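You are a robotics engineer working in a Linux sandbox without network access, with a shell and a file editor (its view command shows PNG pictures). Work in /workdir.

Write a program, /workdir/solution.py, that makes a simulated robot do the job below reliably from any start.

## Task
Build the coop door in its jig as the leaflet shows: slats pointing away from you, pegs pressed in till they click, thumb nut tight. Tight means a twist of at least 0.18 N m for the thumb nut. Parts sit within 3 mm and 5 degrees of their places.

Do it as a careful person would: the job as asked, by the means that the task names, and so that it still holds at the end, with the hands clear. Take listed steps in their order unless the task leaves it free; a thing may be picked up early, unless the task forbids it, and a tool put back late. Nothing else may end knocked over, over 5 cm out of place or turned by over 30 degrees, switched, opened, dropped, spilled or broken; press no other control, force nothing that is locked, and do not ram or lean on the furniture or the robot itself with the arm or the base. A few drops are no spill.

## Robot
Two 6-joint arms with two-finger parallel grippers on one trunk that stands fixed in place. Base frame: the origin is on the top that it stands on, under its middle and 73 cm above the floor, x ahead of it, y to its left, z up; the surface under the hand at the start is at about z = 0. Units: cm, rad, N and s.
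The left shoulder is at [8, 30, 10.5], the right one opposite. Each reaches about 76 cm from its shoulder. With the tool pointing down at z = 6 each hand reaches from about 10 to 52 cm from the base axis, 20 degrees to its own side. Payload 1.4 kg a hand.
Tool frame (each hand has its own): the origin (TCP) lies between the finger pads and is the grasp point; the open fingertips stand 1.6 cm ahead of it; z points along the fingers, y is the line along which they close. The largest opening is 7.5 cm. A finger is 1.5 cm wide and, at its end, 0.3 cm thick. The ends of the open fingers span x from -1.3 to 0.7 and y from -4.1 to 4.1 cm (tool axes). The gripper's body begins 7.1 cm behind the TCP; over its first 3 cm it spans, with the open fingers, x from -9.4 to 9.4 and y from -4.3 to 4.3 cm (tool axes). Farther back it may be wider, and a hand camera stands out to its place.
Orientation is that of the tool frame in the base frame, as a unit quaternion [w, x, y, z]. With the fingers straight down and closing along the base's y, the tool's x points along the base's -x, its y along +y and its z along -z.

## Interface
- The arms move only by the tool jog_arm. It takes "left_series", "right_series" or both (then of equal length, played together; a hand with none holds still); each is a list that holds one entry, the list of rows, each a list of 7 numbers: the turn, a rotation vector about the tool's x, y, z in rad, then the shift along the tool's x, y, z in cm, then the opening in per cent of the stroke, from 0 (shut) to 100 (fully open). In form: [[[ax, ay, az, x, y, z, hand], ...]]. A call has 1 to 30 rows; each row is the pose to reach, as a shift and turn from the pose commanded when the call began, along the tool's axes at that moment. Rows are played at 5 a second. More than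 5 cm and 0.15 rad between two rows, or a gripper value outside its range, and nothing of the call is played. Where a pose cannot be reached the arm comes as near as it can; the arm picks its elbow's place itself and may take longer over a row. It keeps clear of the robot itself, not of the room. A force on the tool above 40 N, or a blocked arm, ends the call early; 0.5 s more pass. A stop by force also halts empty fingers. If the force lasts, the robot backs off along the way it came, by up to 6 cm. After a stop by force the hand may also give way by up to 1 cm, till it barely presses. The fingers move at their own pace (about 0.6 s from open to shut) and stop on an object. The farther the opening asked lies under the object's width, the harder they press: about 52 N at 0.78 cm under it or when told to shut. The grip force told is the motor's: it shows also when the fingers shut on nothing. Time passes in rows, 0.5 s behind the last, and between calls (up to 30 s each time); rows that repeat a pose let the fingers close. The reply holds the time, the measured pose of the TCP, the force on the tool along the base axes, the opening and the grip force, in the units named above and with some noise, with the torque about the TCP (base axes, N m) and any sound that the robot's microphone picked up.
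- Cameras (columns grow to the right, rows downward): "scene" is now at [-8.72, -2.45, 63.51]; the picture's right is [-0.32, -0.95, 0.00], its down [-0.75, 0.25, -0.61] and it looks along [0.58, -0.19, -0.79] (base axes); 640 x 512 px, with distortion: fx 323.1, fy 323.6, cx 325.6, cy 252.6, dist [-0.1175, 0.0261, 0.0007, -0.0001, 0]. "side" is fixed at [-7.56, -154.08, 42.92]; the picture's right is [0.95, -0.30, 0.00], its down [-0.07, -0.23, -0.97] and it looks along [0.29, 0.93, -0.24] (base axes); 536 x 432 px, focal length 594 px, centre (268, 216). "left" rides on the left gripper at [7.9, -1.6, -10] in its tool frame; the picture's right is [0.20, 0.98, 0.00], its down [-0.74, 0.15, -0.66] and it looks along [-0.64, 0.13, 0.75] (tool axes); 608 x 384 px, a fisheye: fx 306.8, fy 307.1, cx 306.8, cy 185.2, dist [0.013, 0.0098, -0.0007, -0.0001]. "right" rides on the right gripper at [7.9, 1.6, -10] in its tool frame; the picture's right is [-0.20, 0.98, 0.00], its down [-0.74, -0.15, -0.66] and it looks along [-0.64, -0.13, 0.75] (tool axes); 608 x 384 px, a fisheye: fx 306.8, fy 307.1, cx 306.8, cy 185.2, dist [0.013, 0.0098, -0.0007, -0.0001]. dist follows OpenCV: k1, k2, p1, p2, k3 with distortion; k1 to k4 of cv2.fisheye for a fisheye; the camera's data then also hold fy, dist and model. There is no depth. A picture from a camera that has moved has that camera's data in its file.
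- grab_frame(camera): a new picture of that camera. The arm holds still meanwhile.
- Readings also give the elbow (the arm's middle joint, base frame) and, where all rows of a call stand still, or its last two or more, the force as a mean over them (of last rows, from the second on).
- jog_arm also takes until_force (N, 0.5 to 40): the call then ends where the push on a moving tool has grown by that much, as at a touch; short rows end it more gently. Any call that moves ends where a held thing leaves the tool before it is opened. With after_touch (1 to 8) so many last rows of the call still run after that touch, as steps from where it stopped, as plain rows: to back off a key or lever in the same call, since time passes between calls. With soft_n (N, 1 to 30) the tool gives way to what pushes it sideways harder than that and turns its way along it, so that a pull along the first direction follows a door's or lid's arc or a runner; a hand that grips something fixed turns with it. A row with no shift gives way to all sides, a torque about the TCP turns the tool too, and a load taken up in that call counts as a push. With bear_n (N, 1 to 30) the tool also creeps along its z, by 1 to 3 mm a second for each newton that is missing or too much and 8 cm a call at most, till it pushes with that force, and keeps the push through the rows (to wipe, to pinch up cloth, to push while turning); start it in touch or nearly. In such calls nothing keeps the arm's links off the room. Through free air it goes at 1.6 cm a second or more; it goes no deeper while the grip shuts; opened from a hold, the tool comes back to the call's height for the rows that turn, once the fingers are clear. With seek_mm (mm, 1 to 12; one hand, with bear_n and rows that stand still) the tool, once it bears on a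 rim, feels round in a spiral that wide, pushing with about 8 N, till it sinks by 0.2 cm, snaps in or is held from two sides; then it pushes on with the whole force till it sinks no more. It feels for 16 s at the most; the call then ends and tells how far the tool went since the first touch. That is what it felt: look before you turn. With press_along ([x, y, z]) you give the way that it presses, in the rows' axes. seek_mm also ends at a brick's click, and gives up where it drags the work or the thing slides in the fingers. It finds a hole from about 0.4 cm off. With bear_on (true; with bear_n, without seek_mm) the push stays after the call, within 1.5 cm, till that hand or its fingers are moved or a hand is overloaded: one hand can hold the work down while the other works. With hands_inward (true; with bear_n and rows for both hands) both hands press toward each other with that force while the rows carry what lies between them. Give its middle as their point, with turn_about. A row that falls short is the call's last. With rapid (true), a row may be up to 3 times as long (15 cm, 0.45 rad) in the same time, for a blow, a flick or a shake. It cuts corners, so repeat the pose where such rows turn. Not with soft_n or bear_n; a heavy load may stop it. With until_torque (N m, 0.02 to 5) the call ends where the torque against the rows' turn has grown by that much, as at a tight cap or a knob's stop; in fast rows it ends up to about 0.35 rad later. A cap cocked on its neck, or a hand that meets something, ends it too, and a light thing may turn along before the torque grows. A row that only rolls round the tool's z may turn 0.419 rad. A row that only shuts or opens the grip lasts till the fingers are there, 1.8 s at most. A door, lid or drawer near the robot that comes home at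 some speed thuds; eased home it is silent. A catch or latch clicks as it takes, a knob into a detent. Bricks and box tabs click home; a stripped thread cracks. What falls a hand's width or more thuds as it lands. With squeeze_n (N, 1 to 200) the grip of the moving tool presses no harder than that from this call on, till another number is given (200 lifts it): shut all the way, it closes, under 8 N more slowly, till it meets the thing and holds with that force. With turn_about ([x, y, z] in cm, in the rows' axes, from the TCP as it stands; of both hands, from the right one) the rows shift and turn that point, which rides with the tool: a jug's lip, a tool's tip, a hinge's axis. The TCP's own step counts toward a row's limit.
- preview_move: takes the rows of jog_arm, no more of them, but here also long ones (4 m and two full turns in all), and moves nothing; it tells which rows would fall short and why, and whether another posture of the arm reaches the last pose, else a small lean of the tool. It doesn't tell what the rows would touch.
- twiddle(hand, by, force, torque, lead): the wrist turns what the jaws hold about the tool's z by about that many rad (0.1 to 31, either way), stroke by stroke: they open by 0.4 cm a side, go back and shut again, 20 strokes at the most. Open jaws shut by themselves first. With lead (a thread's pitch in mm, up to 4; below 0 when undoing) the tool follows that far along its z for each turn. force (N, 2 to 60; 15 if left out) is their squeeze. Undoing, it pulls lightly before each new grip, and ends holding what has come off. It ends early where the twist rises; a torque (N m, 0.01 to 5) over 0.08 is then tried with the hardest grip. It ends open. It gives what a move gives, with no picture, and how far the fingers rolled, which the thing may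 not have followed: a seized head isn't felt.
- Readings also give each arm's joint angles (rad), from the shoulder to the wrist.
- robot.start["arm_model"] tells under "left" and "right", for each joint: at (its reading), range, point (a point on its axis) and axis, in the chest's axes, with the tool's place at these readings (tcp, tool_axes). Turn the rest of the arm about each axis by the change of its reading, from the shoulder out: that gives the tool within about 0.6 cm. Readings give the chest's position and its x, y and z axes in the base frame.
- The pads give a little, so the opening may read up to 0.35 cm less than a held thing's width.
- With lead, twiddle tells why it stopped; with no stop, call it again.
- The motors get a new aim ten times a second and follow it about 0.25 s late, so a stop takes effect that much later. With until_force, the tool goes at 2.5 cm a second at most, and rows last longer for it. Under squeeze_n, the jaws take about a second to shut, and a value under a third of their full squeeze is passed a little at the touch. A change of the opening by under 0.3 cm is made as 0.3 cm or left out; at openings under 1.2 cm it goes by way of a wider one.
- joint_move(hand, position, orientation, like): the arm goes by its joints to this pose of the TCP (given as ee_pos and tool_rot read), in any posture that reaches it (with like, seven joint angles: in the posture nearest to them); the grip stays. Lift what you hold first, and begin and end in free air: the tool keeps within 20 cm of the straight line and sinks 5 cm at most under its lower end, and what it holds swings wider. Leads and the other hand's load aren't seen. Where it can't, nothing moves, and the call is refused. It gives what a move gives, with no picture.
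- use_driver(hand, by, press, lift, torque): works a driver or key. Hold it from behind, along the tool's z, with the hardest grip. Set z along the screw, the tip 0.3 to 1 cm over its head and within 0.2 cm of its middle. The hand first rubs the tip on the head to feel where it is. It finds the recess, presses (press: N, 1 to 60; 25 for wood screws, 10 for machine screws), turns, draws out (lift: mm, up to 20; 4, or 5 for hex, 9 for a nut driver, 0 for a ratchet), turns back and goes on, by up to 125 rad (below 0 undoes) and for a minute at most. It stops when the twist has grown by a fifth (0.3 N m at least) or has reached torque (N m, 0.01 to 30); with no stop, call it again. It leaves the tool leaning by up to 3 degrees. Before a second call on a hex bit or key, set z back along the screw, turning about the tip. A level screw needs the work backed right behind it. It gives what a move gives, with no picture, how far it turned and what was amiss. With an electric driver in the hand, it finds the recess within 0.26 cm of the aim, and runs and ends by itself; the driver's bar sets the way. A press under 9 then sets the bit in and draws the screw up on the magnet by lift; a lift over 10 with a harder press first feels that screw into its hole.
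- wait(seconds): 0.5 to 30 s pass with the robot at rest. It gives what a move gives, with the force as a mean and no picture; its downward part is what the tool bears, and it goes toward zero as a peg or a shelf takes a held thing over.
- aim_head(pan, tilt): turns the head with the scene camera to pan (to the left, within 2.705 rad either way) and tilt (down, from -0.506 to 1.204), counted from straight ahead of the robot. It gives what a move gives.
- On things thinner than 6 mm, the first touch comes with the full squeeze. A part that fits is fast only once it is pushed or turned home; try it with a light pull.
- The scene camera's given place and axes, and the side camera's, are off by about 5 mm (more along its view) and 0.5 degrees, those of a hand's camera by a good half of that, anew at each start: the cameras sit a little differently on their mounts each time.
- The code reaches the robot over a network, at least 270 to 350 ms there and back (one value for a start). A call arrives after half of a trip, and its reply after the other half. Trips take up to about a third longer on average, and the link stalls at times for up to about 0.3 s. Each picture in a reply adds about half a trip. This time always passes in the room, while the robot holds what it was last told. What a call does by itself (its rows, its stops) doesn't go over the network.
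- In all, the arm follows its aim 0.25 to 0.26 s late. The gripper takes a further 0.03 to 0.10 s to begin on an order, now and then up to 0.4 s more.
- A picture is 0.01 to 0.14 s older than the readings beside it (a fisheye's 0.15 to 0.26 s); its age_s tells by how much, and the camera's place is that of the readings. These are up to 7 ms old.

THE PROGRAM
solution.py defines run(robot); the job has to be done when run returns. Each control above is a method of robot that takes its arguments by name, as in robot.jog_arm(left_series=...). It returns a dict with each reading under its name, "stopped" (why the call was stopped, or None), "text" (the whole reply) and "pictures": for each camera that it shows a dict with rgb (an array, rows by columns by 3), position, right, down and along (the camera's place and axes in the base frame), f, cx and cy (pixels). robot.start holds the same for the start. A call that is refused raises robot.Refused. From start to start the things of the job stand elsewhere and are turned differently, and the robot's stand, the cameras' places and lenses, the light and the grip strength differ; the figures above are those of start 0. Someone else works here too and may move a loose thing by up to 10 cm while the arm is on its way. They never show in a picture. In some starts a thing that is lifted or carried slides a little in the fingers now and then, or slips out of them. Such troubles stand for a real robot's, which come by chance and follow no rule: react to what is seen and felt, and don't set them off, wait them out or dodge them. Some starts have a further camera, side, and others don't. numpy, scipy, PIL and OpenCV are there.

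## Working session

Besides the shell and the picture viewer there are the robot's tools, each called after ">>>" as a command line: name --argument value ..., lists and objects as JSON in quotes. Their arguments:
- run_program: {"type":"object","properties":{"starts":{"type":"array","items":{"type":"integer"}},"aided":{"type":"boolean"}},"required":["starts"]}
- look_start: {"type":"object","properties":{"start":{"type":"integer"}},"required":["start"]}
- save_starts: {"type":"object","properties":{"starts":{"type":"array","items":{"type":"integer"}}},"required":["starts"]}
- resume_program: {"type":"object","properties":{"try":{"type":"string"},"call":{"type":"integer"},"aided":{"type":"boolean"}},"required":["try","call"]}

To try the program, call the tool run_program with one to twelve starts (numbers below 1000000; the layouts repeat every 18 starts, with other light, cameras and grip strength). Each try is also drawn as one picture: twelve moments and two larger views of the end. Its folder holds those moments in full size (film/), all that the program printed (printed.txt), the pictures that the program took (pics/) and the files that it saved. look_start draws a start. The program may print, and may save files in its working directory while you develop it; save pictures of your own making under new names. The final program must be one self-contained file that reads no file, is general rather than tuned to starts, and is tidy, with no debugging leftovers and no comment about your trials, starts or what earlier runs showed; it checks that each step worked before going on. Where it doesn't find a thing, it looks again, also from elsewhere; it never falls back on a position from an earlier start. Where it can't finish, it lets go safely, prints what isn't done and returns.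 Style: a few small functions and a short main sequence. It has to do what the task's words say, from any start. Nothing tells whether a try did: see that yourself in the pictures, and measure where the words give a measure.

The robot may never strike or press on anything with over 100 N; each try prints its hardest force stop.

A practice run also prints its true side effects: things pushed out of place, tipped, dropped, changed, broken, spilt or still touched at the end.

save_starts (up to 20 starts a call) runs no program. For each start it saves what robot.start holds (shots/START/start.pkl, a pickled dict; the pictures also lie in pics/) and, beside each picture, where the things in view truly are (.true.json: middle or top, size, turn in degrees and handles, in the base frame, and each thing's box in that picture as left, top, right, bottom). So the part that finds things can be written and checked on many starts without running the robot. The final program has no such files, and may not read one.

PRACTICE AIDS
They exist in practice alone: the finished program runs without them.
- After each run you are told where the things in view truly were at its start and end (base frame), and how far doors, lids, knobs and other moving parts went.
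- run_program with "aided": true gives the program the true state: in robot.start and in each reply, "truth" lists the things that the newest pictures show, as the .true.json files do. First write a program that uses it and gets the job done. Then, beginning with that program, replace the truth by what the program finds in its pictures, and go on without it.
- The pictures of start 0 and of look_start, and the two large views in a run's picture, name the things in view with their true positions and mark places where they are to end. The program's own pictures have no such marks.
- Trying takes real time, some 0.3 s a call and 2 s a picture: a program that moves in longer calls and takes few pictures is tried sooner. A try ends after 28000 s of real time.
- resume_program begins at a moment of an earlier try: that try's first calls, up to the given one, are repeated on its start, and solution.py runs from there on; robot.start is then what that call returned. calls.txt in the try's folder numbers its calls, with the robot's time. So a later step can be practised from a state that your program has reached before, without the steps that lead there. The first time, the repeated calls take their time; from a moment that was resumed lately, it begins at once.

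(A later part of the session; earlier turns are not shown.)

>>> resume_program --try "012_start17" --call 214 --aided true

```text
start 17: the program ran to its end; ended at 1376 s after 172 calls; force stops 0; side effects: door knob is still touched; picture: runs/017_start17/film.png
truly, at the start (base frame, cm): pointed brace middle [54.7, -51.4, 0.8], turned -48.0 degrees; pointed slat middle [34.2, 5.0, 0.6], turned -87.0 degrees; pointed slat middle [23.9, 13.0, 0.6], turned 89.0 degrees; pointed slat middle [56.9, 17.6, 0.6], turned 94.0 degrees; pointed slat middle [37.7, 31.4, 0.6], turned -115.0 degrees; turn button middle [54.9, -69.7, 0.6], turned 136.0 degrees; wooden peg middle [16.5, -23.7, 0.7], turned -95.0 degrees; wooden peg middle [39.3, -52.6, 0.7], turned 164.0 degrees; wooden peg middle [15.8, -58.1, 0.7], turned 114.0 degrees; wooden peg middle [24.2, -44.0, 0.7], turned 6.0 degrees; wooden peg middle [40.3, -64.0, 0.7], turned -103.0 degrees; wooden peg middle [39.1, -71.7, 0.7], turned -135.0 degrees; wooden peg middle [12.2, -71.7, 0.7], turned -116.0 degrees; wooden peg middle [17.9, -69.4, 0.7], turned -12.0 degrees; thumb nut middle [15.3, -40.4, 0.8], turned 44.0 degrees; peg block middle [28.0, -57.5, 1.1], turned -90.0 degrees
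truly, at the end (base frame, cm): pointed brace middle [37.1, -19.0, 2.5], turned -58.0 degrees; pointed slat middle [37.3, -28.3, 4.0], turned -90.0 degrees; pointed slat middle [37.5, -22.1, 4.0], turned -90.0 degrees; pointed slat middle [37.4, -15.9, 4.0], turned -90.0 degrees; pointed slat middle [37.4, -9.7, 4.0], turned -90.0 degrees; turn button middle [37.0, -33.1, 5.4], turned 90.0 degrees; wooden peg middle [16.5, -23.7, 0.7], turned -95.0 degrees; wooden peg middle [39.3, -52.6, 0.7], turned 164.0 degrees; wooden peg middle [15.8, -58.1, 0.7], turned 114.0 degrees; wooden peg middle [24.2, -44.0, 0.7], turned 6.0 degrees; wooden peg middle [40.3, -64.0, 0.7], turned -103.0 degrees; wooden peg middle [39.1, -71.7, 0.7], turned -135.0 degrees; wooden peg middle [12.2, -71.7, 0.7], turned -116.0 degrees; wooden peg middle [17.9, -69.4, 0.7], turned -12.0 degrees; thumb nut middle [37.0, -33.0, 6.8], turned -9.0 degrees; door frame middle [37.0, -19.0, 4.3], turned -90.0 degrees
calls 172 cpu 6
```

```bash
cd /workdir && cat runs/017_start17/out.txt | cut -c1-200 | awk 'NR>=10 && NR<30 {print} {a[NR]=$0} END {print "..."; for(i=NR-40;i<=NR;i++) if (i>=30) print a[i]}'
```

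```text
[35]    glide [-0.14  0.03  0.12] [0.   0.03 0.14] F [-4.3, 0.0, 3.1] [-0.01, -0.01, 0.04] 1.9
[39]    inspect turn button shown 1.00 agreed 0.98 [ 0.    0.   -0.35 -0.08  0.05  0.  ]
[40] button [('utton', [37.0, -33.1, 5.4], 90.0, 0)]
[45]    take thumb nut [ 15.45 -40.62   0.  ] 0 off [-0.05  0.02 -0.06] width 2.51
[49]    hold thumb nut shown 0.50 agreed 0.19 [-0.   -0.    0.   -0.07 -0.   -0.01]
[51]    glide [-0.18 -0.05  0.52] [-0.07 -0.13 -0.11] F [-1.3, 0.6, 11.5] [-0.04, -0.12, 0.02] 2.51
[52]    glide [ 0.11 -0.05  0.06] [ 0.05 -0.43 -0.11] F [-4.6, 0.9, -2.3] [0.02, -0.04, -0.02] 2.51
[55]    glide [-0.25  0.06  0.56] [ 0.03 -0.09  0.23] F [4.2, -0.7, 13.3] [0.0, -0.06, -0.02] 2.51
[56]    glide [0.11 0.04 0.09] [ 0.18 -0.73  0.23] F [-5.9, 0.6, -2.2] [0.03, -0.06, -0.02] 2.51
[58]    glide [ 0.01 -0.03  0.02] [-0.08 -0.13  0.12] F [-6.1, 0.5, -3.2] [0.02, -0.02, 0.03] 2.51
[59] entered [('utton', [36.9, -33.1, 5.4], 90.0, 0), ('b nut', [37.0, -33.0, 7.6], 22.0, 0)]
[60]    glide [-0.04  0.    0.18] [-0.22 -0.07  0.  ] F [-5.0, -0.7, 0.1] [0.0, -0.05, 0.0] 2.51
[61] pressed [('utton', [36.9, -33.1, 5.4], 90.0, 0), ('b nut', [37.0, -33.0, 7.4], 22.0, 0)]
[61] yaw0 360.0 z 8.642217376189759
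[62] turn yaw -88.1 [-0.1  -0.08  0.1 ] F [3.1, -2.0, 2.4] [0.04, -0.4, 0.08] 2.51  None
[63] turned [('utton', [36.9, -33.1, 5.4], 90.0, 0), ('b nut', [37.0, -33.0, 7.4], -66.0, 0)]
[68] regrip yaw 90.1 [-0.06 -0.02 -0.01] F [-0.8, 0.6, 0.7] [0.02, -0.04, 0.02] 2.51  None
[69] turn yaw -88.8 [-0.05 -0.06 -0.01] F [3.6, -1.6, -0.5] [0.12, -0.22, 0.07] 2.51  None
[70] turned [('utton', [37.0, -33.1, 5.4], 90.0, 0), ('b nut', [37.1, -33.0, 7.3], 114.0, 0)]
[74] regrip yaw 89.8 [-0.07 -0.02  0.02] F [0.1, -0.2, 0.4] [-0.02, -0.01, 0.05] 2.51  None
...
[122] regrip yaw 90.1 [-0.08  0.03 -0.09] F [-3.6, -0.7, 0.1] [-0.03, 0.11, 0.03] 2.51  None
[123] turn yaw -88.1 [-0.04 -0.12 -0.08] F [3.3, -1.6, 0.2] [0.08, -0.47, 0.09] 2.51  None
[124] turned [('utton', [37.0, -33.1, 5.4], 90.0, 0), ('b nut', [37.1, -33.0, 6.9], 115.0, 0)]
[129] regrip yaw 89.9 [-0.06 -0.09  0.01] F [-2.9, 0.8, 0.7] [-0.07, -0.23, 0.06] 2.51  None
[130] turn yaw -88.5 [-0.06 -0.   -0.06] F [3.8, -2.2, 3.2] [0.09, -0.26, 0.06] 2.51  None
[131] turned [('utton', [37.0, -33.1, 5.4], 90.0, 0), ('b nut', [37.1, -33.0, 6.9], -66.0, 0)]
[135] regrip yaw 89.9 [-0.05 -0.02  0.03] F [-0.4, 0.7, 0.5] [-0.16, -0.23, 0.02] 2.51  None
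[136] turn yaw -88.6 [-0.05 -0.11  0.  ] F [2.8, -0.3, -0.2] [-0.08, -0.37, 0.11] 2.51  None
[137] turned [('utton', [37.0, -33.1, 5.4], 90.0, 0), ('b nut', [37.1, -33.0, 6.8], 114.0, 0)]
[142] regrip yaw 89.9 [-0.07 -0.1   0.14] F [3.9, 0.9, 4.0] [0.14, 0.22, -0.04] 2.51  None
[143]   [143] jog_arm stopped: stopped in row 17 (right hand): the torque grew by the amount asked; the commanded pose is now the measured one
[143] turn yaw -14.9 [-0.1   0.    0.09] F [-4.3, -0.5, 0.6] [-0.03, -0.09, -0.24] 2.47  stopped in row 17 (right hand): the torque grew by the amount asked; the commanded pose is now the measured one
[144] turned [('utton', [37.0, -33.1, 5.4], 90.0, 0), ('b nut', [37.1, -33.0, 6.8], 8.0, 0)]
[145] tight -16.4 yaw -14.8 [-0.06 -0.05  0.07] F [-1.1, 0.8, 3.2] [-0.17, 0.04, 0.01] 2.47  None
[146]  [('utton', [37.0, -33.1, 5.4], 90.0, 0), ('b nut', [37.0, -33.0, 6.8], 8.0, 0)]
[147] tight -17.9 yaw -15.3 [-0.07 -0.1   0.09] F [-2.2, 2.1, 0.6] [-0.04, -0.03, 0.09] 2.47  None
[148]  [('utton', [37.0, -33.1, 5.4], 90.0, 0), ('b nut', [37.0, -33.0, 6.8], 8.0, 0)]
[149] tight -19.4 yaw -16.7 [-0.08 -0.11  0.08] F [-4.9, 0.6, 0.0] [0.03, -0.02, 0.19] 2.47  None
[150]  [('utton', [37.0, -33.1, 5.4], 90.0, 0), ('b nut', [37.0, -33.0, 6.8], 6.0, 0)]
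[151] tight -20.9 yaw -18.1 [-0.07 -0.12  0.06] F [-2.0, 0.7, 1.2] [-0.05, 0.13, 0.2] 2.47  None
[152]  [('utton', [37.0, -33.1, 5.4], 90.0, 0), ('b nut', [37.0, -33.0, 6.8], 5.0, 0)]
[153] tight -22.4 yaw -19.5 [-0.08 -0.12  0.06] F [4.2, 1.2, 5.1] [-0.22, 0.16, 0.21] 2.47  None
[154]  [('utton', [37.0, -33.1, 5.4], 90.0, 0), ('b nut', [37.0, -33.0, 6.8], 4.0, 0)]
[155] tight -23.9 yaw -20.9 [-0.08 -0.11  0.05] F [-3.1, 0.6, 0.2] [-0.07, 0.04, 0.23] 2.47  None
[156]  [('utton', [37.0, -33.1, 5.4], 90.0, 0), ('b nut', [37.0, -33.0, 6.8], 2.0, 0)]
[157] tight -25.4 yaw -22.2 [-0.07 -0.1   0.05] F [-2.1, 0.7, 0.1] [-0.22, 0.05, 0.26] 2.47  None
[158]  [('utton', [37.0, -33.1, 5.4], 90.0, 0), ('b nut', [37.0, -33.0, 6.8], 1.0, 0)]
[159] tight -26.9 yaw -23.7 [-0.07 -0.09  0.05] F [-3.6, 0.6, 0.7] [-0.04, 0.13, 0.24] 2.47  None
[160]  [('utton', [37.0, -33.1, 5.4], 90.0, 0), ('b nut', [37.0, -33.0, 6.8], -1.0, 0)]
[161] tight -28.4 yaw -25.1 [-0.08 -0.1   0.05] F [-1.9, 1.0, 1.2] [-0.01, 0.09, 0.25] 2.47  None
[162]  [('utton', [37.0, -33.1, 5.4], 90.0, 0), ('b nut', [37.0, -33.0, 6.8], -2.0, 0)]
[163] tight -29.9 yaw -26.7 [-0.09 -0.13  0.05] F [5.7, -0.7, 5.9] [-0.04, 0.02, 0.25] 2.47  None
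[164]  [('utton', [37.0, -33.1, 5.4], 90.0, 0), ('b nut', [37.0, -33.0, 6.8], -3.0, 0)]
[165] tight -31.4 yaw -28.1 [-0.09 -0.11  0.05] F [5.9, -1.0, 6.0] [-0.06, 0.08, 0.33] 2.47  None
[166]  [('utton', [37.0, -33.1, 5.4], 90.0, 0), ('b nut', [37.0, -33.0, 6.8], -5.0, 0)]
[167] tight -32.9 yaw -29.4 [-0.08 -0.11  0.04] F [-1.1, 0.1, 0.8] [-0.12, 0.12, 0.31] 2.47  None
[168]  [('utton', [37.0, -33.1, 5.4], 90.0, 0), ('b nut', [37.0, -33.0, 6.8], -6.0, 0)]
[169] tight -34.4 yaw -30.7 [-0.08 -0.11  0.04] F [0.0, 0.1, 1.1] [0.04, 0.04, 0.32] 2.47  None
[170]  [('utton', [37.0, -33.1, 5.4], 90.0, 0), ('b nut', [37.0, -33.0, 6.8], -7.0, 0)]
[171] tight -35.9 yaw -32.2 [-0.07 -0.12  0.04] F [1.6, 0.1, 2.2] [-0.1, 0.14, 0.4] 2.47  None
[172]  [('utton', [37.0, -33.1, 5.4], 90.0, 0), ('b nut', [37.0, -33.0, 6.8], -9.0, 0)]
```

```bash
cd /workdir; ls src dev tmp runs; wc -l src/*.py
```

```text
dev:
a1.py
a10.py
a2.py
a3.py
a4.py
a5.py
a6.py
a7.py
a8.py
a9.py
b1.py
b2.py
bot0.py
build.sh
cam0.py
e1.py
e2.py
e3.py
e4.py
e5.py
e6.py
ed.py
fake.py
fake2.py
gen4.py
holes0.py
kin0.py
lib.py
mont.py
rs.py
tail.py
x1.py
x2.py
x3.py
x4.py
x5.py
x_common.py

runs:
002_start2
003_start2
004_start0
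004_start5
005_start0
006_start10
006_start5
006_start7
007_start10
007_start23
007_start7
008_start2
008_start23
009_start16
009_start17
009_start2
009_start8
010_start2
011_start16
011_start17
011_start2
011_start8
012_start16
012_start17
012_start2
013_start17
014_start17
015_start17
016_start17
017_start17

src:
10_geo.py
15_things.py
20_view.py
25_hand.py
30_arm.py
40_calib.py
50_find.py
60_plan.py
70_bench.py
75_carry.py
80_steps.py

tmp:
a.png
b.png
c1.py
c10.py
c11.py
c2.py
c3.py
c4.py
c5.py
c6.py
c7.py
c8.py
c9.py
cal.pkl
cal2.pkl
cal3.pkl
cal4.pkl
f1.py
f2.py
f3.py
f4.py
f5.py
f6.py
f7.py
fake.py
g1.py
g2.py
g_a.txt
h1.py
k1.py
l1.py
l2.py
log.pkl
m.png
m0.png
m1.png
m2.png
o1.txt
o2.txt
p1.py
v1.py
v2.py
v3.py
views.pkl
views2.pkl
vp.pkl
   79 src/10_geo.py
   60 src/15_things.py
   78 src/20_view.py
   29 src/25_hand.py
  175 src/30_arm.py
  126 src/40_calib.py
  163 src/50_find.py
  155 src/60_plan.py
  169 src/70_bench.py
  133 src/75_carry.py
  158 src/80_steps.py
 1325 total
```

```bash
cd /workdir; cat src/0*.py src/10_geo.py src/15_things.py src/20_view.py src/25_hand.py 2>/dev/null
```

```text
"""Builds the coop door in its jig: brace, four slats, eight pegs, turn button, thumb nut.

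Lengths are in cm, headings and tilts in degrees, poses are 4 x 4 matrices in the base frame.
"""
import cv2
import numpy as np
from scipy import ndimage
from scipy.optimize import least_squares
from scipy.spatial.transform import Rotation

inv, norm = np.linalg.inv, np.linalg.norm


class Trouble(Exception):
    """A step can't be finished."""


class Lost(Exception):
    """A step has to begin anew: its part has left the hand or won't go in, or the arm's way is barred."""


# ---------------------------------------------------------------- geometry

def pose(shift=(0, 0, 0), turn=(0, 0, 0)):
    """Pose (or array of poses) from a shift and a rotation vector."""
    shift, turn = np.broadcast_arrays(np.asarray(shift, float), np.asarray(turn, float))
    M = np.zeros(shift.shape[:-1] + (4, 4))
    M[..., :3, :3] = Rotation.from_rotvec(turn.reshape(-1, 3).copy()).as_matrix().reshape(M[..., :3, :3].shape)
    M[..., :3, 3], M[..., 3, 3] = shift, 1
    return M


def from_axes(axes, place):
    u, _, vt = np.linalg.svd(np.transpose(axes))
    M = pose(place)
    M[:3, :3] = u @ vt
    return M


def twist(M):
    """Rotation vector and shift of a pose, as six numbers."""
    return np.concatenate([Rotation.from_matrix(M[..., :3, :3]).as_rotvec(), M[..., :3, 3]], -1)


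def about(axis, degrees):
    return pose(turn=np.radians(degrees)[..., None] * np.eye(3)[axis])


def flat(x, y, z=0.0, yaw=0.0):
    return pose(np.stack(np.broadcast_arrays(x, y, z), -1)) @ about(2, np.asarray(yaw, float))


def tool(x, y, z, yaw=0.0, tilt=0.0):
    """Tool pose. Yaw is the heading from the hand's camera to its fingers; tilt swings them that way."""
    return flat(x, y, z, yaw) @ about(1, 180.0 - np.asarray(tilt, float))


def up(height):
    return flat(0, 0, height)


def carry(M, points):
    """Points moved by a pose (or by each of an array of poses)."""
    return np.asarray(points, float) @ np.swapaxes(M[..., :3, :3], -1, -2) + M[..., None, :3, 3]


def heading(M):
    return np.degrees(np.arctan2(M[..., 1, 0], M[..., 0, 0]))


def wrap(degrees, period=360):
    return (degrees + period / 2) % period - period / 2


def combos(*values):
    """Every combination of the values, as one flat array for each."""
    return [a.ravel().astype(float) for a in np.meshgrid(*values, indexing="ij")]


# ---------------------------------------------------------------- the things, each in its own axes as it lies

def prism(outline, low, high):
    return np.array([[x, y, z] for z in (low, high) for x, y in outline], float)


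def box(xs, ys, zs):
    return np.array([[x, y, z] for x in xs for y in ys for z in zs], float)


def circle(radius, corners=16):
    return radius * np.stack([f(np.arange(corners) * 2 * np.pi / corners) for f in (np.cos, np.sin)], 1)


def ramp(value, none, full):
    return np.clip((value - none) / (full - none), 0, 1)


class Kind:
    """A kind of thing: its convex pieces, its holes, and its tones beyond the table's (typical ones, and a test)."""

    def __init__(self, name, pieces, tones, likeness, period=180, holes=()):
        self.name, self.pieces, self.likeness, self.period = name, pieces, likeness, period
        self.tones, self.holes = np.array(tones, np.float32), np.reshape(holes, (-1, 3))
        self.points = np.concatenate(pieces)
        self.length, self.width, self.height = np.ptp(self.points, axis=0)


TABLE, WALL = np.array([[-4, -79], [74, 42]]), 44.5
FRAME_TOP, SLAT_THICK, BLOCK_TOP, NUT_THICK = 3.4, 1.2, 2.2, 1.6
DOOR_TOP, BRACE_SEAT, BOSS_TOP, STUD_TOP = FRAME_TOP + SLAT_THICK, 1.8, 4.7, 7.4
GROOVES = 6.2 * (np.arange(4) - 1.5)
HOLES = np.array([[x, y, FRAME_TOP] for x in (9.5, -9.5) for y in GROOVES])
STUD = (0, -14)
JIG = [box((-13.8, 13.8), (-18.3, 18.3), (0, 3)), box((-16.7, -13), (-18.3, 18.3), (0, 1.3)),
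       box((-15.7, -14), (-14.5, 14.5), (0, 4.3)), box((-11.5, 11.5), (-16, 16), (0, 3.7)),
       box((-7, 7), (13, 16.6), (0, 4.8)), box((-1.3, 1.3), (-15.3, -12.7), (0, BOSS_TOP)),
       box((-0.3, 0.3), (-14.3, -13.7), (0, STUD_TOP))]
LEAFLET, LEAFLET_LEAN = box((0, 8), (-21.3, 21.3), (0, 30)), 25.0

# An upright peg has its tip at the origin. A lying one rests on its head's rim and on its shank, tip ahead.
UPRIGHT_PEG = [prism(circle(0.8), 2.6, 3.8), np.r_[prism(circle(0.4), 0.6, 2.6), prism(circle(0.22), 0, 0.01)]]
PEG_LYING = flat(1.87, 0, 0.29) @ about(1, -79.0)

BRACE = Kind("brace", [prism([(-14.05, 0), (-13.05, 1.6), (11.5, 1.6), (14.05, 0), (13.05, -1.6), (-11.5, -1.6)], 0, 1.6)], (0, 0, 0.08),
             lambda light, red, yellow: ramp(yellow - red, 0.02, 0.06) * ramp(yellow, 0.34, 0.26) * ramp(red, -0.25, -0.15))
SLAT = Kind("slat", [prism([(-14, -2.4), (-14, 2.4), (11.76, 2.4), (14.16, 0), (11.76, -2.4)], 0, SLAT_THICK)], (0, 0.08, 0.47),
            lambda light, red, yellow: ramp(yellow - abs(red), 0.17, 0.3), 360, [(-9.5, 0, SLAT_THICK), (9.5, 0, SLAT_THICK)])
PEG = Kind("peg", [carry(PEG_LYING, piece) for piece in UPRIGHT_PEG], (0, 0.115, 0.06),
           lambda light, red, yellow: ramp(red, 0.04, 0.09) * ramp(red, 0.34, 0.26) * ramp(yellow, 0.3, 0.2), 360)
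BUTTON = Kind("turn button", [box((-3.4, 3.4), (-1, 1), (0, 1.2))], (0, -0.7, 0.14),
              lambda light, red, yellow: ramp(red, -0.25, -0.4), 180, [(0, 0, 1.2)])
NUT = Kind("thumb nut", [prism(circle(1.4, 8), 0, NUT_THICK)], (-0.7, -0.11, -0.19),
           lambda light, red, yellow: ramp(light, -0.1, -0.3) * ramp(red + yellow + 0.15 * np.minimum(light + 0.8, 0), -0.1, -0.2)
           * ramp(red, -0.5, -0.35), 45, [(0, 0, NUT_THICK)])
BLOCK = Kind("peg block", [box((-7.7, 7.7), (-4.25, 4.25), (0, BLOCK_TOP))], (0, -0.04, -0.09),
             lambda light, red, yellow: ramp(red + yellow, -0.04, -0.09) * ramp(red + yellow, -0.28, -0.2))
KINDS = [BRACE, SLAT, PEG, BUTTON, NUT, BLOCK]


# ---------------------------------------------------------------- pictures

class View:
    """A picture with its lens and pose. Its tones are brightness, red/green and green/blue, all as logs."""

    def __init__(self, picture):
        self.rgb = np.asarray(picture["rgb"], np.float32)
        self.pose = from_axes([picture["right"], picture["down"], picture["along"]], picture["position"])
        self.focal = np.array([picture["f"], picture.get("fy", picture["f"])])
        self.centre = np.array([picture["cx"], picture["cy"]])
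        self.dist = np.r_[picture.get("dist", []), np.zeros(5)]
        self.fisheye = picture.get("model") == "fisheye"
        logs = np.log(cv2.GaussianBlur(self.rgb, (0, 0), 0.7) + 4)
        self.tones = np.dstack([logs.mean(2), logs[..., 0] - logs[..., 1], logs[..., 1] - logs[..., 2]])
        self.clear = np.ones(self.rgb.shape[:2], np.float32)

    def bend(self, d):
        """The lens' distortion of ideal picture coordinates."""
        k, r2 = self.dist, (d * d).sum(-1, keepdims=True)
        if self.fisheye:
            return d * (1 + r2 * (k[0] + r2 * (k[1] + r2 * (k[2] + r2 * k[3]))))
        p, r2 = k[[3, 2]], np.minimum(r2, 3)
        return d * (1 + r2 * (k[0] + r2 * (k[1] + r2 * k[4])) + 2 * (d @ p)[..., None]) + p * r2

    def project(self, local):
        """Pixels of points given in the camera's own axes."""
        side = np.maximum(norm(local[..., :2], axis=-1), 1e-9)
        scale = np.arctan2(side, local[..., 2]) / side if self.fisheye else 1 / np.maximum(local[..., 2], 1e-3)
        return self.bend(local[..., :2] * scale[..., None]) * self.focal + self.centre

    def pixel(self, points):
        return self.project((np.asarray(points, float) - self.pose[:3, 3]) @ self.pose[:3, :3])

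    def ray(self, pixels):
        """Directions of pixels in the camera's own axes."""
        seen = (np.asarray(pixels, float) - self.centre) / self.focal
        d = seen.copy()
        for _ in range(20):
            d += seen - self.bend(d)
        r = np.maximum(norm(d, axis=-1, keepdims=True), 1e-9)
        angle = r if self.fisheye else np.arctan(r)
        return np.concatenate([d / r * np.sin(angle), np.cos(angle)], -1)

    def ground(self, pixels, height):
        """Where the pixels' rays meet a level plane."""
        way = self.ray(pixels) @ self.pose[:3, :3].T
        return self.pose[:3, 3] + way * ((height - self.pose[2, 3]) / np.minimum(way[..., 2], -0.05))[..., None]

    def sample(self, pixels):
        """Tones at a 2-d array of pixels, and whether each is in clear view."""
        u, v = np.moveaxis(pixels, -1, 0).astype(np.float32)
        return (cv2.remap(self.tones, u, v, cv2.INTER_LINEAR, borderMode=cv2.BORDER_REPLICATE),
                cv2.remap(self.clear, u, v, cv2.INTER_LINEAR) > 0.99)

    def plan(self, low, high, height, step):
        """The view from above of a level rectangle: its points, tones and clear part (rows run along x)."""
        x, y = np.meshgrid(*[np.arange(a, b, step) for a, b in zip(low[:2], high[:2])], indexing="ij")
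        points = np.dstack([x, y, np.full_like(x, height)])
        return (points, *self.sample(self.pixel(points)))

    def balance(self, tone):
        """Makes the tones count from the table's: its given colour, and its brightness in this picture."""
        self.tones -= tone
        _, tones, clear = self.plan(*TABLE, 0, 0.7)
        plain = clear & (np.abs(tones[..., 1:]).max(-1) < 0.03)
        self.tones[..., 0] -= np.median(tones[plain, 0] if plain.sum() > 50 else self.tones[..., 0])

    def hide(self, points, margin=2):
        """Marks what lies behind the convex hull of these points as out of view."""
        points = np.asarray(points)
        local = carry(inv(self.pose), (points[:, None] + np.linspace(0, 1, 5)[:, None, None, None] * (points - points[:, None])).reshape(-1, 3))
        local = local[local[:, 2] > (0.05 if self.fisheye else 0.4) * norm(local, axis=1)]
        if len(local):
            hull = cv2.convexHull(np.int32(self.project(local)))
            cv2.fillConvexPoly(self.clear, hull, 0)
            cv2.polylines(self.clear, [hull], True, 0, 2 * margin)


# ---------------------------------------------------------------- the hand's shape, in the tool frame

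# Cuts through a finger: z, and there its ends along x and its thickness.
FINGER = np.array([[1.6, -0.3, 0.7, 0.25], [0.8, -0.95, 0.7, 0.35], [0, -1.5, 0.7, 0.47], [-1.3, -2.4, 0.7, 0.72],
                   [-2.4, -3.6, 0.7, 1.15], [-3.5, -5.5, 0.7, 1.6], [-4.3, -7.3, 0.7, 1.9], [-5.2, -9.4, 0.7, 2.3],
                   [-7, -9.4, 0.7, 2.4]])
PAD = np.array([0.15, 0, 1.12])      # the middle of the pads' ends
# Balls (middle, radius) round the gripper's body and its camera's stalk.
BODY = np.array([[-4.4, 0, -10.5, 4.5], [-4.4, 0, -15, 3.8], [-0.5, 0, -9.5, 3], [-7, 0, -9, 3], [4, 0, -10.7, 1.8]])


def finger_points(opening, across=2):
    """Points on both fingers, by finger and cut."""
    return np.array([[[[x, side * (opening / 2 + y), z] for x in np.linspace(back, front, across) for y in (0, thick)]
                      for z, back, front, thick in FINGER] for side in (-1, 1)])


def hide_hand(view, hand, opening):
    for finger in finger_points(opening):
        for cuts in (finger[:4], finger[3:]):
            view.hide(carry(hand, cuts.reshape(-1, 3)))
    view.clear[int(0.8 * len(view.clear)):] = 0


def pinch(x, y, z, yaw=0.0, tilt=0.0):
    """The tool pose that has the pads' ends at this point."""
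    return tool(x, y, z, yaw, tilt) @ pose(-PAD)
```

```bash
cd /workdir; cat src/30_arm.py src/40_calib.py
```

```text
# ---------------------------------------------------------------- arms

JOINTS = [0, 1, 3, 4, 5, 6]
FRICTION = np.array([2.5, 4, 3, 7, 7, 10]) * 1e-3      # how far each joint trails its aim, rad
SHAKE = np.r_[np.repeat(np.linspace(2.2, 0.6, 8) * np.resize([1, -1], 8), 2), 0, 0]
# What an arm's readings are off by, as typical sizes: joint zeros, sag per N m, stand, camera mount, play.
ZEROS, SAG, STAND, MOUNT, PLAY = (slice(i, i + 6) for i in range(0, 30, 6))
SPREAD = np.r_[0.012, 0.02, 0.02, 0.04, 0.04, 0.05, 1e-6, 0.001, 0.001, 0.01, 0.01, 0.005, 2, 2, 0.8, 0.015, 0.015, 1e-6,
               [0.25] * 3, [0.005] * 3, [1e-6] * 3, [0.002] * 3]


class Arm:
    """One arm, driven in true poses by way of its fitted errors."""

    def __init__(self, robot, side):
        self.robot, self.side, self.reply = robot, side, robot.start
        model, chest = robot.start["arm_model"][side], np.array(robot.start["chest position"])
        self.zero, self.limits = np.array(model["at"])[JOINTS], np.array(model["range"])[JOINTS].T
        self.points, self.axes = np.array(model["point"])[JOINTS] + chest, np.array(model["axis"])[JOINTS]
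        self.axes /= norm(self.axes, axis=1, keepdims=True)
        self.home = from_axes(model["tool_axes"], model["tcp"] + chest)
        self.base = self.points[0]
        self.lens = View(robot.start["pictures"][side])
        self.mount = inv(self.reading()) @ self.lens.pose
        hide_hand(self.lens, self.reading(), 7.5)
        self.errors = np.zeros(len(SPREAD))
        self.q = self.joints(self.reading(), self.zero)      # the joint angles last aimed at
        self.opening, self.tone, self.sounds = 7.5, None, ""
        self.barred = np.zeros((0, 6))      # joint angles at which it was stopped in free air

    def read(self, name):
        return self.reply[f"{self.side}_{name}"]

    def reading(self):
        return pose(self.read("ee_pos"), Rotation.from_quat(np.roll(self.read("tool_rot"), -1)).as_rotvec())

    def chain(self, q):
        """Tool pose, joint places and joint axes of the ideal arm."""
        M, places, axes = np.eye(4), [], []
        for i, (point, axis) in enumerate(zip(self.points, self.axes)):
            link = pose(turn=(q[..., i] - self.zero[i])[..., None] * axis)
            link[..., :3, 3] = point - link[..., :3, :3] @ point
            M = M @ link
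            places.append(M[..., :3, :3] @ point + M[..., :3, 3])
            axes.append(M[..., :3, :3] @ axis)
        return M @ self.home, np.stack(places, -2), np.stack(axes, -2)

    def joints(self, goal, q, rounds=4):
        """Joint angles that bring the ideal arm nearest to the goal, starting from q."""
        q = np.broadcast_to(q, goal.shape[:-2] + (6,))
        for _ in range(rounds):
            M, places, axes = self.chain(q)
            turn = np.cross(M[..., :3, :3], goal[..., :3, :3], axis=-2).sum(-1) / 2
            miss = np.concatenate([goal[..., :3, 3] - M[..., :3, 3], 20 * turn], -1)
            rates = np.concatenate([np.cross(axes, M[..., None, :3, 3] - places), 20 * axes], -1)
            step = np.linalg.solve(rates @ np.swapaxes(rates, -1, -2) + 0.2 * np.eye(6), rates @ miss[..., None])[..., 0]
            step /= np.maximum(1, np.abs(step).max(-1, keepdims=True) / 0.5)
            q = np.clip(q + step, self.limits[0] + 0.03, self.limits[1] - 0.03)
        return q

    def weight(self, q):
        """The torque of the arm's own weight at each joint, N m."""
        M, places, axes = self.chain(q)
        lumps = [(1, 1.3, places[..., 1:3, :].mean(-2)), (2, 0.9, places[..., 2:4, :].mean(-2)),
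                 (3, 0.47, places[..., 4, :]), (4, 0.37, places[..., 5, :]), (5, 0.75, carry(M, [[-2, 0, -9]])[..., 0, :])]
        return sum((np.arange(6) <= last) * (axes * np.cross(at[..., None, :] - places, [0, 0, -0.098 * mass])).sum(-1)
                   for last, mass, at in lumps)

    def stand(self, errors):
        return pose(self.base + errors[STAND][:3], errors[STAND][3:]) @ pose(-self.base)

    def true(self, q, errors=None, weight=None):
        """Where the tool really is at these joint readings."""
        errors = self.errors if errors is None else errors
        weight = self.weight(q) if weight is None else weight
        return self.stand(errors) @ self.chain(q + errors[ZEROS] + errors[SAG] * weight + errors[PLAY] * np.tanh(weight / 0.05))[0]

    def eye(self, errors=None):
        """The hand camera's pose in the tool frame."""
        errors = self.errors if errors is None else errors
        return self.mount @ pose(errors[MOUNT][:3], errors[MOUNT][3:])

    def solve(self, goal, q=None):
        """Joint readings that truly bring the tool to the goal, and whether they do."""
        if q is None:
            way = goal[..., :2, 3] - 18 * goal[..., :2, 2] - self.base[:2]
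            bearing = np.arctan2(way[..., 1], way[..., 0])
            roll = np.radians(wrap(np.degrees(bearing - np.arctan2(-goal[..., 0, 1], goal[..., 1, 1]))))
            mirror = self.axes[0, 2]
            q = np.stack(np.broadcast_arrays(mirror * bearing, 0.4, 1.3, 0.9, 1.57, mirror * np.clip(roll, -1.9, 1.9)), -1)
        for rounds in (6, 6, 3):
            q = self.joints(goal @ inv(self.true(q)) @ self.chain(q)[0], q, rounds)
        return q, np.abs((self.true(q) - goal) * [20, 20, 20, 1]).max((-1, -2)) < 0.03

    def aim(self):
        """The true pose last aimed at."""
        return self.true(self.q)

    def where(self):
        """The true pose by the last reading."""
        return self.true(self.joints(self.reading(), self.q))

    def play(self, rows, **options):
        """Runs rows of joint angles. False if the arm was stopped on the way."""
        for first in range(0, len(rows), 30):
            part = np.array(rows[first:first + 30])
            steps = twist(inv(self.chain(self.q)[0]) @ self.chain(part)[0])
            series = np.c_[steps, np.full(len(part), self.opening / 7.5 * 100)].tolist()
            self.q = part[-1]
            self.reply = self.robot.jog_arm(**{self.side + "_series": [series]}, **options)
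            self.sounds += str(self.reply.get("heard", ""))
            if self.reply["stopped"] or "out of reach" in self.reply["text"]:
                self.sync()
                if "left the tool" in str(self.reply["stopped"]):
                    raise Lost
                return False
        return True

    def sync(self):
        self.q = self.joints(self.reading(), self.q, 8)

    def rows(self, waypoints, pace):
        """Rows from the present aim through joint waypoints, at most pace cm apart."""
        rows = [self.q]
        for q in waypoints:
            step = np.diff(self.chain(np.linspace(rows[-1], q, 9))[0], axis=0)
            need = max(norm(step[:, :3, 3], axis=1).max() / pace, norm(step[:, :3, :3], axis=(1, 2)).max() / 0.17)
            rows += list(np.linspace(rows[-1], q, int(8 * need) + 2)[1:])
        return rows[1:]

    def shake(self, q, size=1.0):
        """Rows that rock the joints about q, less and less, so that friction leaves them there."""
        return list(q + size * SHAKE[:, None] * FRICTION * [1, 1, -1, 1, 1, 1])

    def follow(self, waypoints, pace=3.0, settle=False):
        """Goes through joint waypoints in free air."""
        rows = self.rows(waypoints, pace)
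        if not self.play(rows + (self.shake(rows[-1]) if settle else rows[-1:])):
            return False
        if settle:
            self.sync()
        return True

    def line(self, goal):
        """Joint waypoints of the straight way to the goal."""
        begin = self.aim()
        whole = twist(inv(begin) @ goal)
        parts = np.linspace(0, 1, int(max(norm(whole[3:]) / 3, norm(whole[:3]) / 0.12)) + 2)[1:, None]
        return list(self.solve(begin @ pose(parts * whole[3:], parts * whole[:3]), self.q)[0])

    def move(self, goal, pace=3.0, settle=False):
        return self.follow(self.line(goal), pace, settle)

    def settle(self, goal, pace=1.5, within=0.1):
        """Comes to rest at the goal, in free air. Returns how far off it is."""
        for _ in range(2):
            self.move(goal, pace, True)
            off = norm((self.where() - goal)[:3, 3])
            if not within < off < 0.6:
                break
        return off

    def grip(self, opening, **options):
        self.opening = opening
        self.play([self.q] * 5, **options)
        return self.read("gripper_width")

    def snap(self):
        """A picture of the hand's camera, with its true pose and the joint readings that go with it."""
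        view = View(self.robot.grab_frame(camera=self.side)["pictures"][self.side])
        view.q = self.joints(view.pose @ inv(self.mount), self.q)
        view.pose = self.true(view.q) @ self.eye()
        return view


# ---------------------------------------------------------------- measuring the arms' errors

FINGERTIPS = np.array([[0.6, -3.92, 1.45], [0.6, 3.92, 1.45]])


def table_tone(view):
    """The commonest colour on the table top."""
    _, tones, clear = view.plan(*TABLE, 0, 0.7)
    bins = np.arange(0.04, 0.45, 0.005)
    count = ndimage.gaussian_filter(np.histogram2d(*tones[clear][:, 1:].T, bins=[bins, bins])[0], 3, mode="constant")
    return np.r_[0, bins[list(np.unravel_index(count.argmax(), count.shape))]].astype(np.float32)


def surface_height(ring):
    """The height of the surface with these tones, or None if it is no plain, known one."""
    light, red, yellow = np.median(ring, 0)
    if (np.ptp(np.percentile(ring, [4, 96], axis=0), axis=0) > [0.45, 0.2, 0.3]).any():
        return None
    for height, fits in ((FRAME_TOP, red > 0.3), (SLAT_THICK, yellow > 0.3 and 0 < red < 0.2),
                         (BLOCK_TOP, -0.08 < red < -0.02 and -0.14 < yellow < -0.05 and light > -0.3),
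                         (0.0, max(abs(red), abs(yellow)) < 0.05)):
        if fits:
            return height


def find_dots(view, middle, reach=24, step=0.08):
    """Holes and knots: their pixels, and the heights of the surfaces they lie in."""
    points, tones, clear = view.plan(middle - reach, middle + reach, middle[2], step)
    eye = view.pose[:3, 3]
    clear &= norm(points[..., :2] - eye[:2], axis=2) < 1.9 * (eye[2] - middle[2])
    light = np.ascontiguousarray(tones[..., 0])
    depth = cv2.morphologyEx(light, cv2.MORPH_BLACKHAT, np.ones((int(1.6 / step) | 1,) * 2, np.uint8))
    labels = ndimage.label((depth > 0.3) & (depth > 0.45 * ndimage.maximum_filter(depth, int(0.9 / step))))[0]
    dots, pad = [], int(0.5 / step)
    for number, box in enumerate(ndimage.find_objects(labels), 1):
        sizes = [(s.stop - s.start) * step for s in box]
        box = tuple(slice(max(s.start - pad, 0), s.stop + pad) for s in box)
        if not (0.25 < min(sizes) and max(sizes) < min(1.4, 1.5 * min(sizes)) and clear[box].all()):
            continue
        away = ndimage.distance_transform_edt(labels[box] != number) * step
        ring = tones[box][(away > 0.25) & (away < 0.45)]
        height = surface_height(ring) if depth[box][away == 0].max() > 0.45 else None
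        if height is not None:
            dark = np.clip(1 - np.exp(light[box] - np.median(ring[:, 0])) - 0.15, 0, 0.4) * (away < 0.2)
            if dark.any():
                dots.append([*view.pixel((points[box] * dark[..., None]).sum((0, 1)) / dark.sum()), height])
    return np.reshape(dots, (-1, 3))


def match_dots(seen, known, reach, near):
    """For each seen dot the index of the known one (or -1), after the common shift that pairs the most."""
    if not len(seen):
        return np.zeros(0, int)
    gaps = (known - seen[:, None]) * [1, 1, 50]
    shifts = np.r_[np.zeros((1, 3)), gaps[norm(gaps, axis=2) < reach]]
    misses = norm(gaps - shifts[:, None, None], axis=3)
    best = misses[(np.minimum(misses.min(2), near).sum(1) + 0.15 * norm(shifts, axis=1)).argmin()]
    return np.where(best.min(1) < near, best.argmin(1), -1)


def find_fingertips(arm, views):
    """The pixels of the open fingers' ends, from what stays dark in all the views."""
    light = np.percentile([view.rgb.mean(2) for view in views], 75, axis=0)
    tips = []
    for u, v in views[0].project(carry(inv(arm.mount), FINGERTIPS)).astype(int):
        patch = cv2.resize(light[v - 22:v + 23, u - 22:u + 23], None, fx=5, fy=5, interpolation=cv2.INTER_CUBIC)
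        labels = ndimage.label(patch < (np.median(patch[:25]) + np.percentile(patch[-25:], 10)) / 2)[0]
        rows, columns = np.nonzero(labels == np.bincount(labels[labels > 0]).argmax())
        tips.append([u - 22.4 + columns[rows < rows.min() + 10].mean() / 5, v - 22.4 + rows.min() / 5])
    return np.array(tips)


def fit_errors(arm, views, sights, marks, anchors, tips):
    """Fits the arm's errors so that all sights (view, mark, pixel) of each mark agree. Returns the misses in pixels.

    The first marks are also drawn to their anchors (x, y, doubt).
    """
    which, mark, pixels = sights[:, 0].astype(int), sights[:, 1].astype(int), sights[:, 2:]
    q, lens = np.array([view.q for view in views]), views[0]
    weight, rays, seen, trust = arm.weight(q), lens.ray(pixels), np.unique(mark), np.ones(len(sights))
    tied = seen[seen < len(anchors)]

    def misses(errors):
        eyes = (arm.true(q, errors, weight) @ arm.eye(errors))[which]
        way = np.einsum("nij,nj->ni", eyes[:, :3, :3], rays)
        far = (marks[mark, 2] - eyes[:, 2, 3]) / way[:, 2]
        share = trust / far ** 4
        for axis in (0, 1):
            spots = eyes[:, axis, 3] + far * way[:, axis]
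            marks[seen, axis] = np.bincount(mark, share * spots)[seen] / np.bincount(mark, share)[seen]
        return lens.project(np.einsum("nji,nj->ni", eyes[:, :3, :3], marks[mark] - eyes[:, :3, 3])) - pixels

    def residuals(x):
        dots = misses(x * SPREAD) * np.sqrt(trust)[:, None]
        ties = (marks[tied, :2] - anchors[tied, :2]) / anchors[tied, 2:] * np.sqrt(np.minimum(np.bincount(mark, trust)[tied], 1))[:, None]
        fingers = lens.project(carry(inv(arm.eye(x * SPREAD)), FINGERTIPS)) - tips
        return np.r_[dots.ravel() / 0.7, ties.ravel(), fingers.ravel() / 0.7, x]

    for scale in (6, 2, 1.2):
        arm.errors = SPREAD * least_squares(residuals, arm.errors / SPREAD, max_nfev=3).x
        trust = 1 / (1 + (norm(misses(arm.errors), axis=1) / scale) ** 2)
    return norm(misses(arm.errors), axis=1)


def calibrate(arm, views, holes, doubt):
    """Fits the arm's errors to the dots in its views, taking them in one by one. The first ones show the known holes."""
    marks, sights, tips = holes.copy(), np.zeros((0, 4)), find_fingertips(arm, views)
    anchors, misses = np.c_[holes[:, :2], np.full(len(holes), doubt)], np.zeros(0)
    for number, view in enumerate(views):
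        view.pose = arm.true(view.q) @ arm.eye()
        dots = find_dots(view, view.ground(view.centre - [0, 70], SLAT_THICK))
        dots = dots[(dots[:, 2] != FRAME_TOP) | (holes[0, 2] == FRAME_TOP)]
        seen = view.ground(dots[:, :2], dots[:, 2])
        pairs = match_dots(seen, marks, *((5.0, 1.7) if len(sights) < 8 else (2.0, 0.8 + doubt)))
        for dot, place, mark in zip(dots, seen, pairs):
            if mark < 0 and dot[2] != FRAME_TOP:
                mark, marks = len(marks), np.r_[marks, [place]]
            if mark >= 0:
                sights = np.r_[sights, [[number, mark, *dot[:2]]]]
        if len(sights) > 2:
            misses = fit_errors(arm, views, sights, marks, anchors, tips)
    for view in views:
        view.pose = arm.true(view.q) @ arm.eye()
    return marks, sights, misses, tips
```

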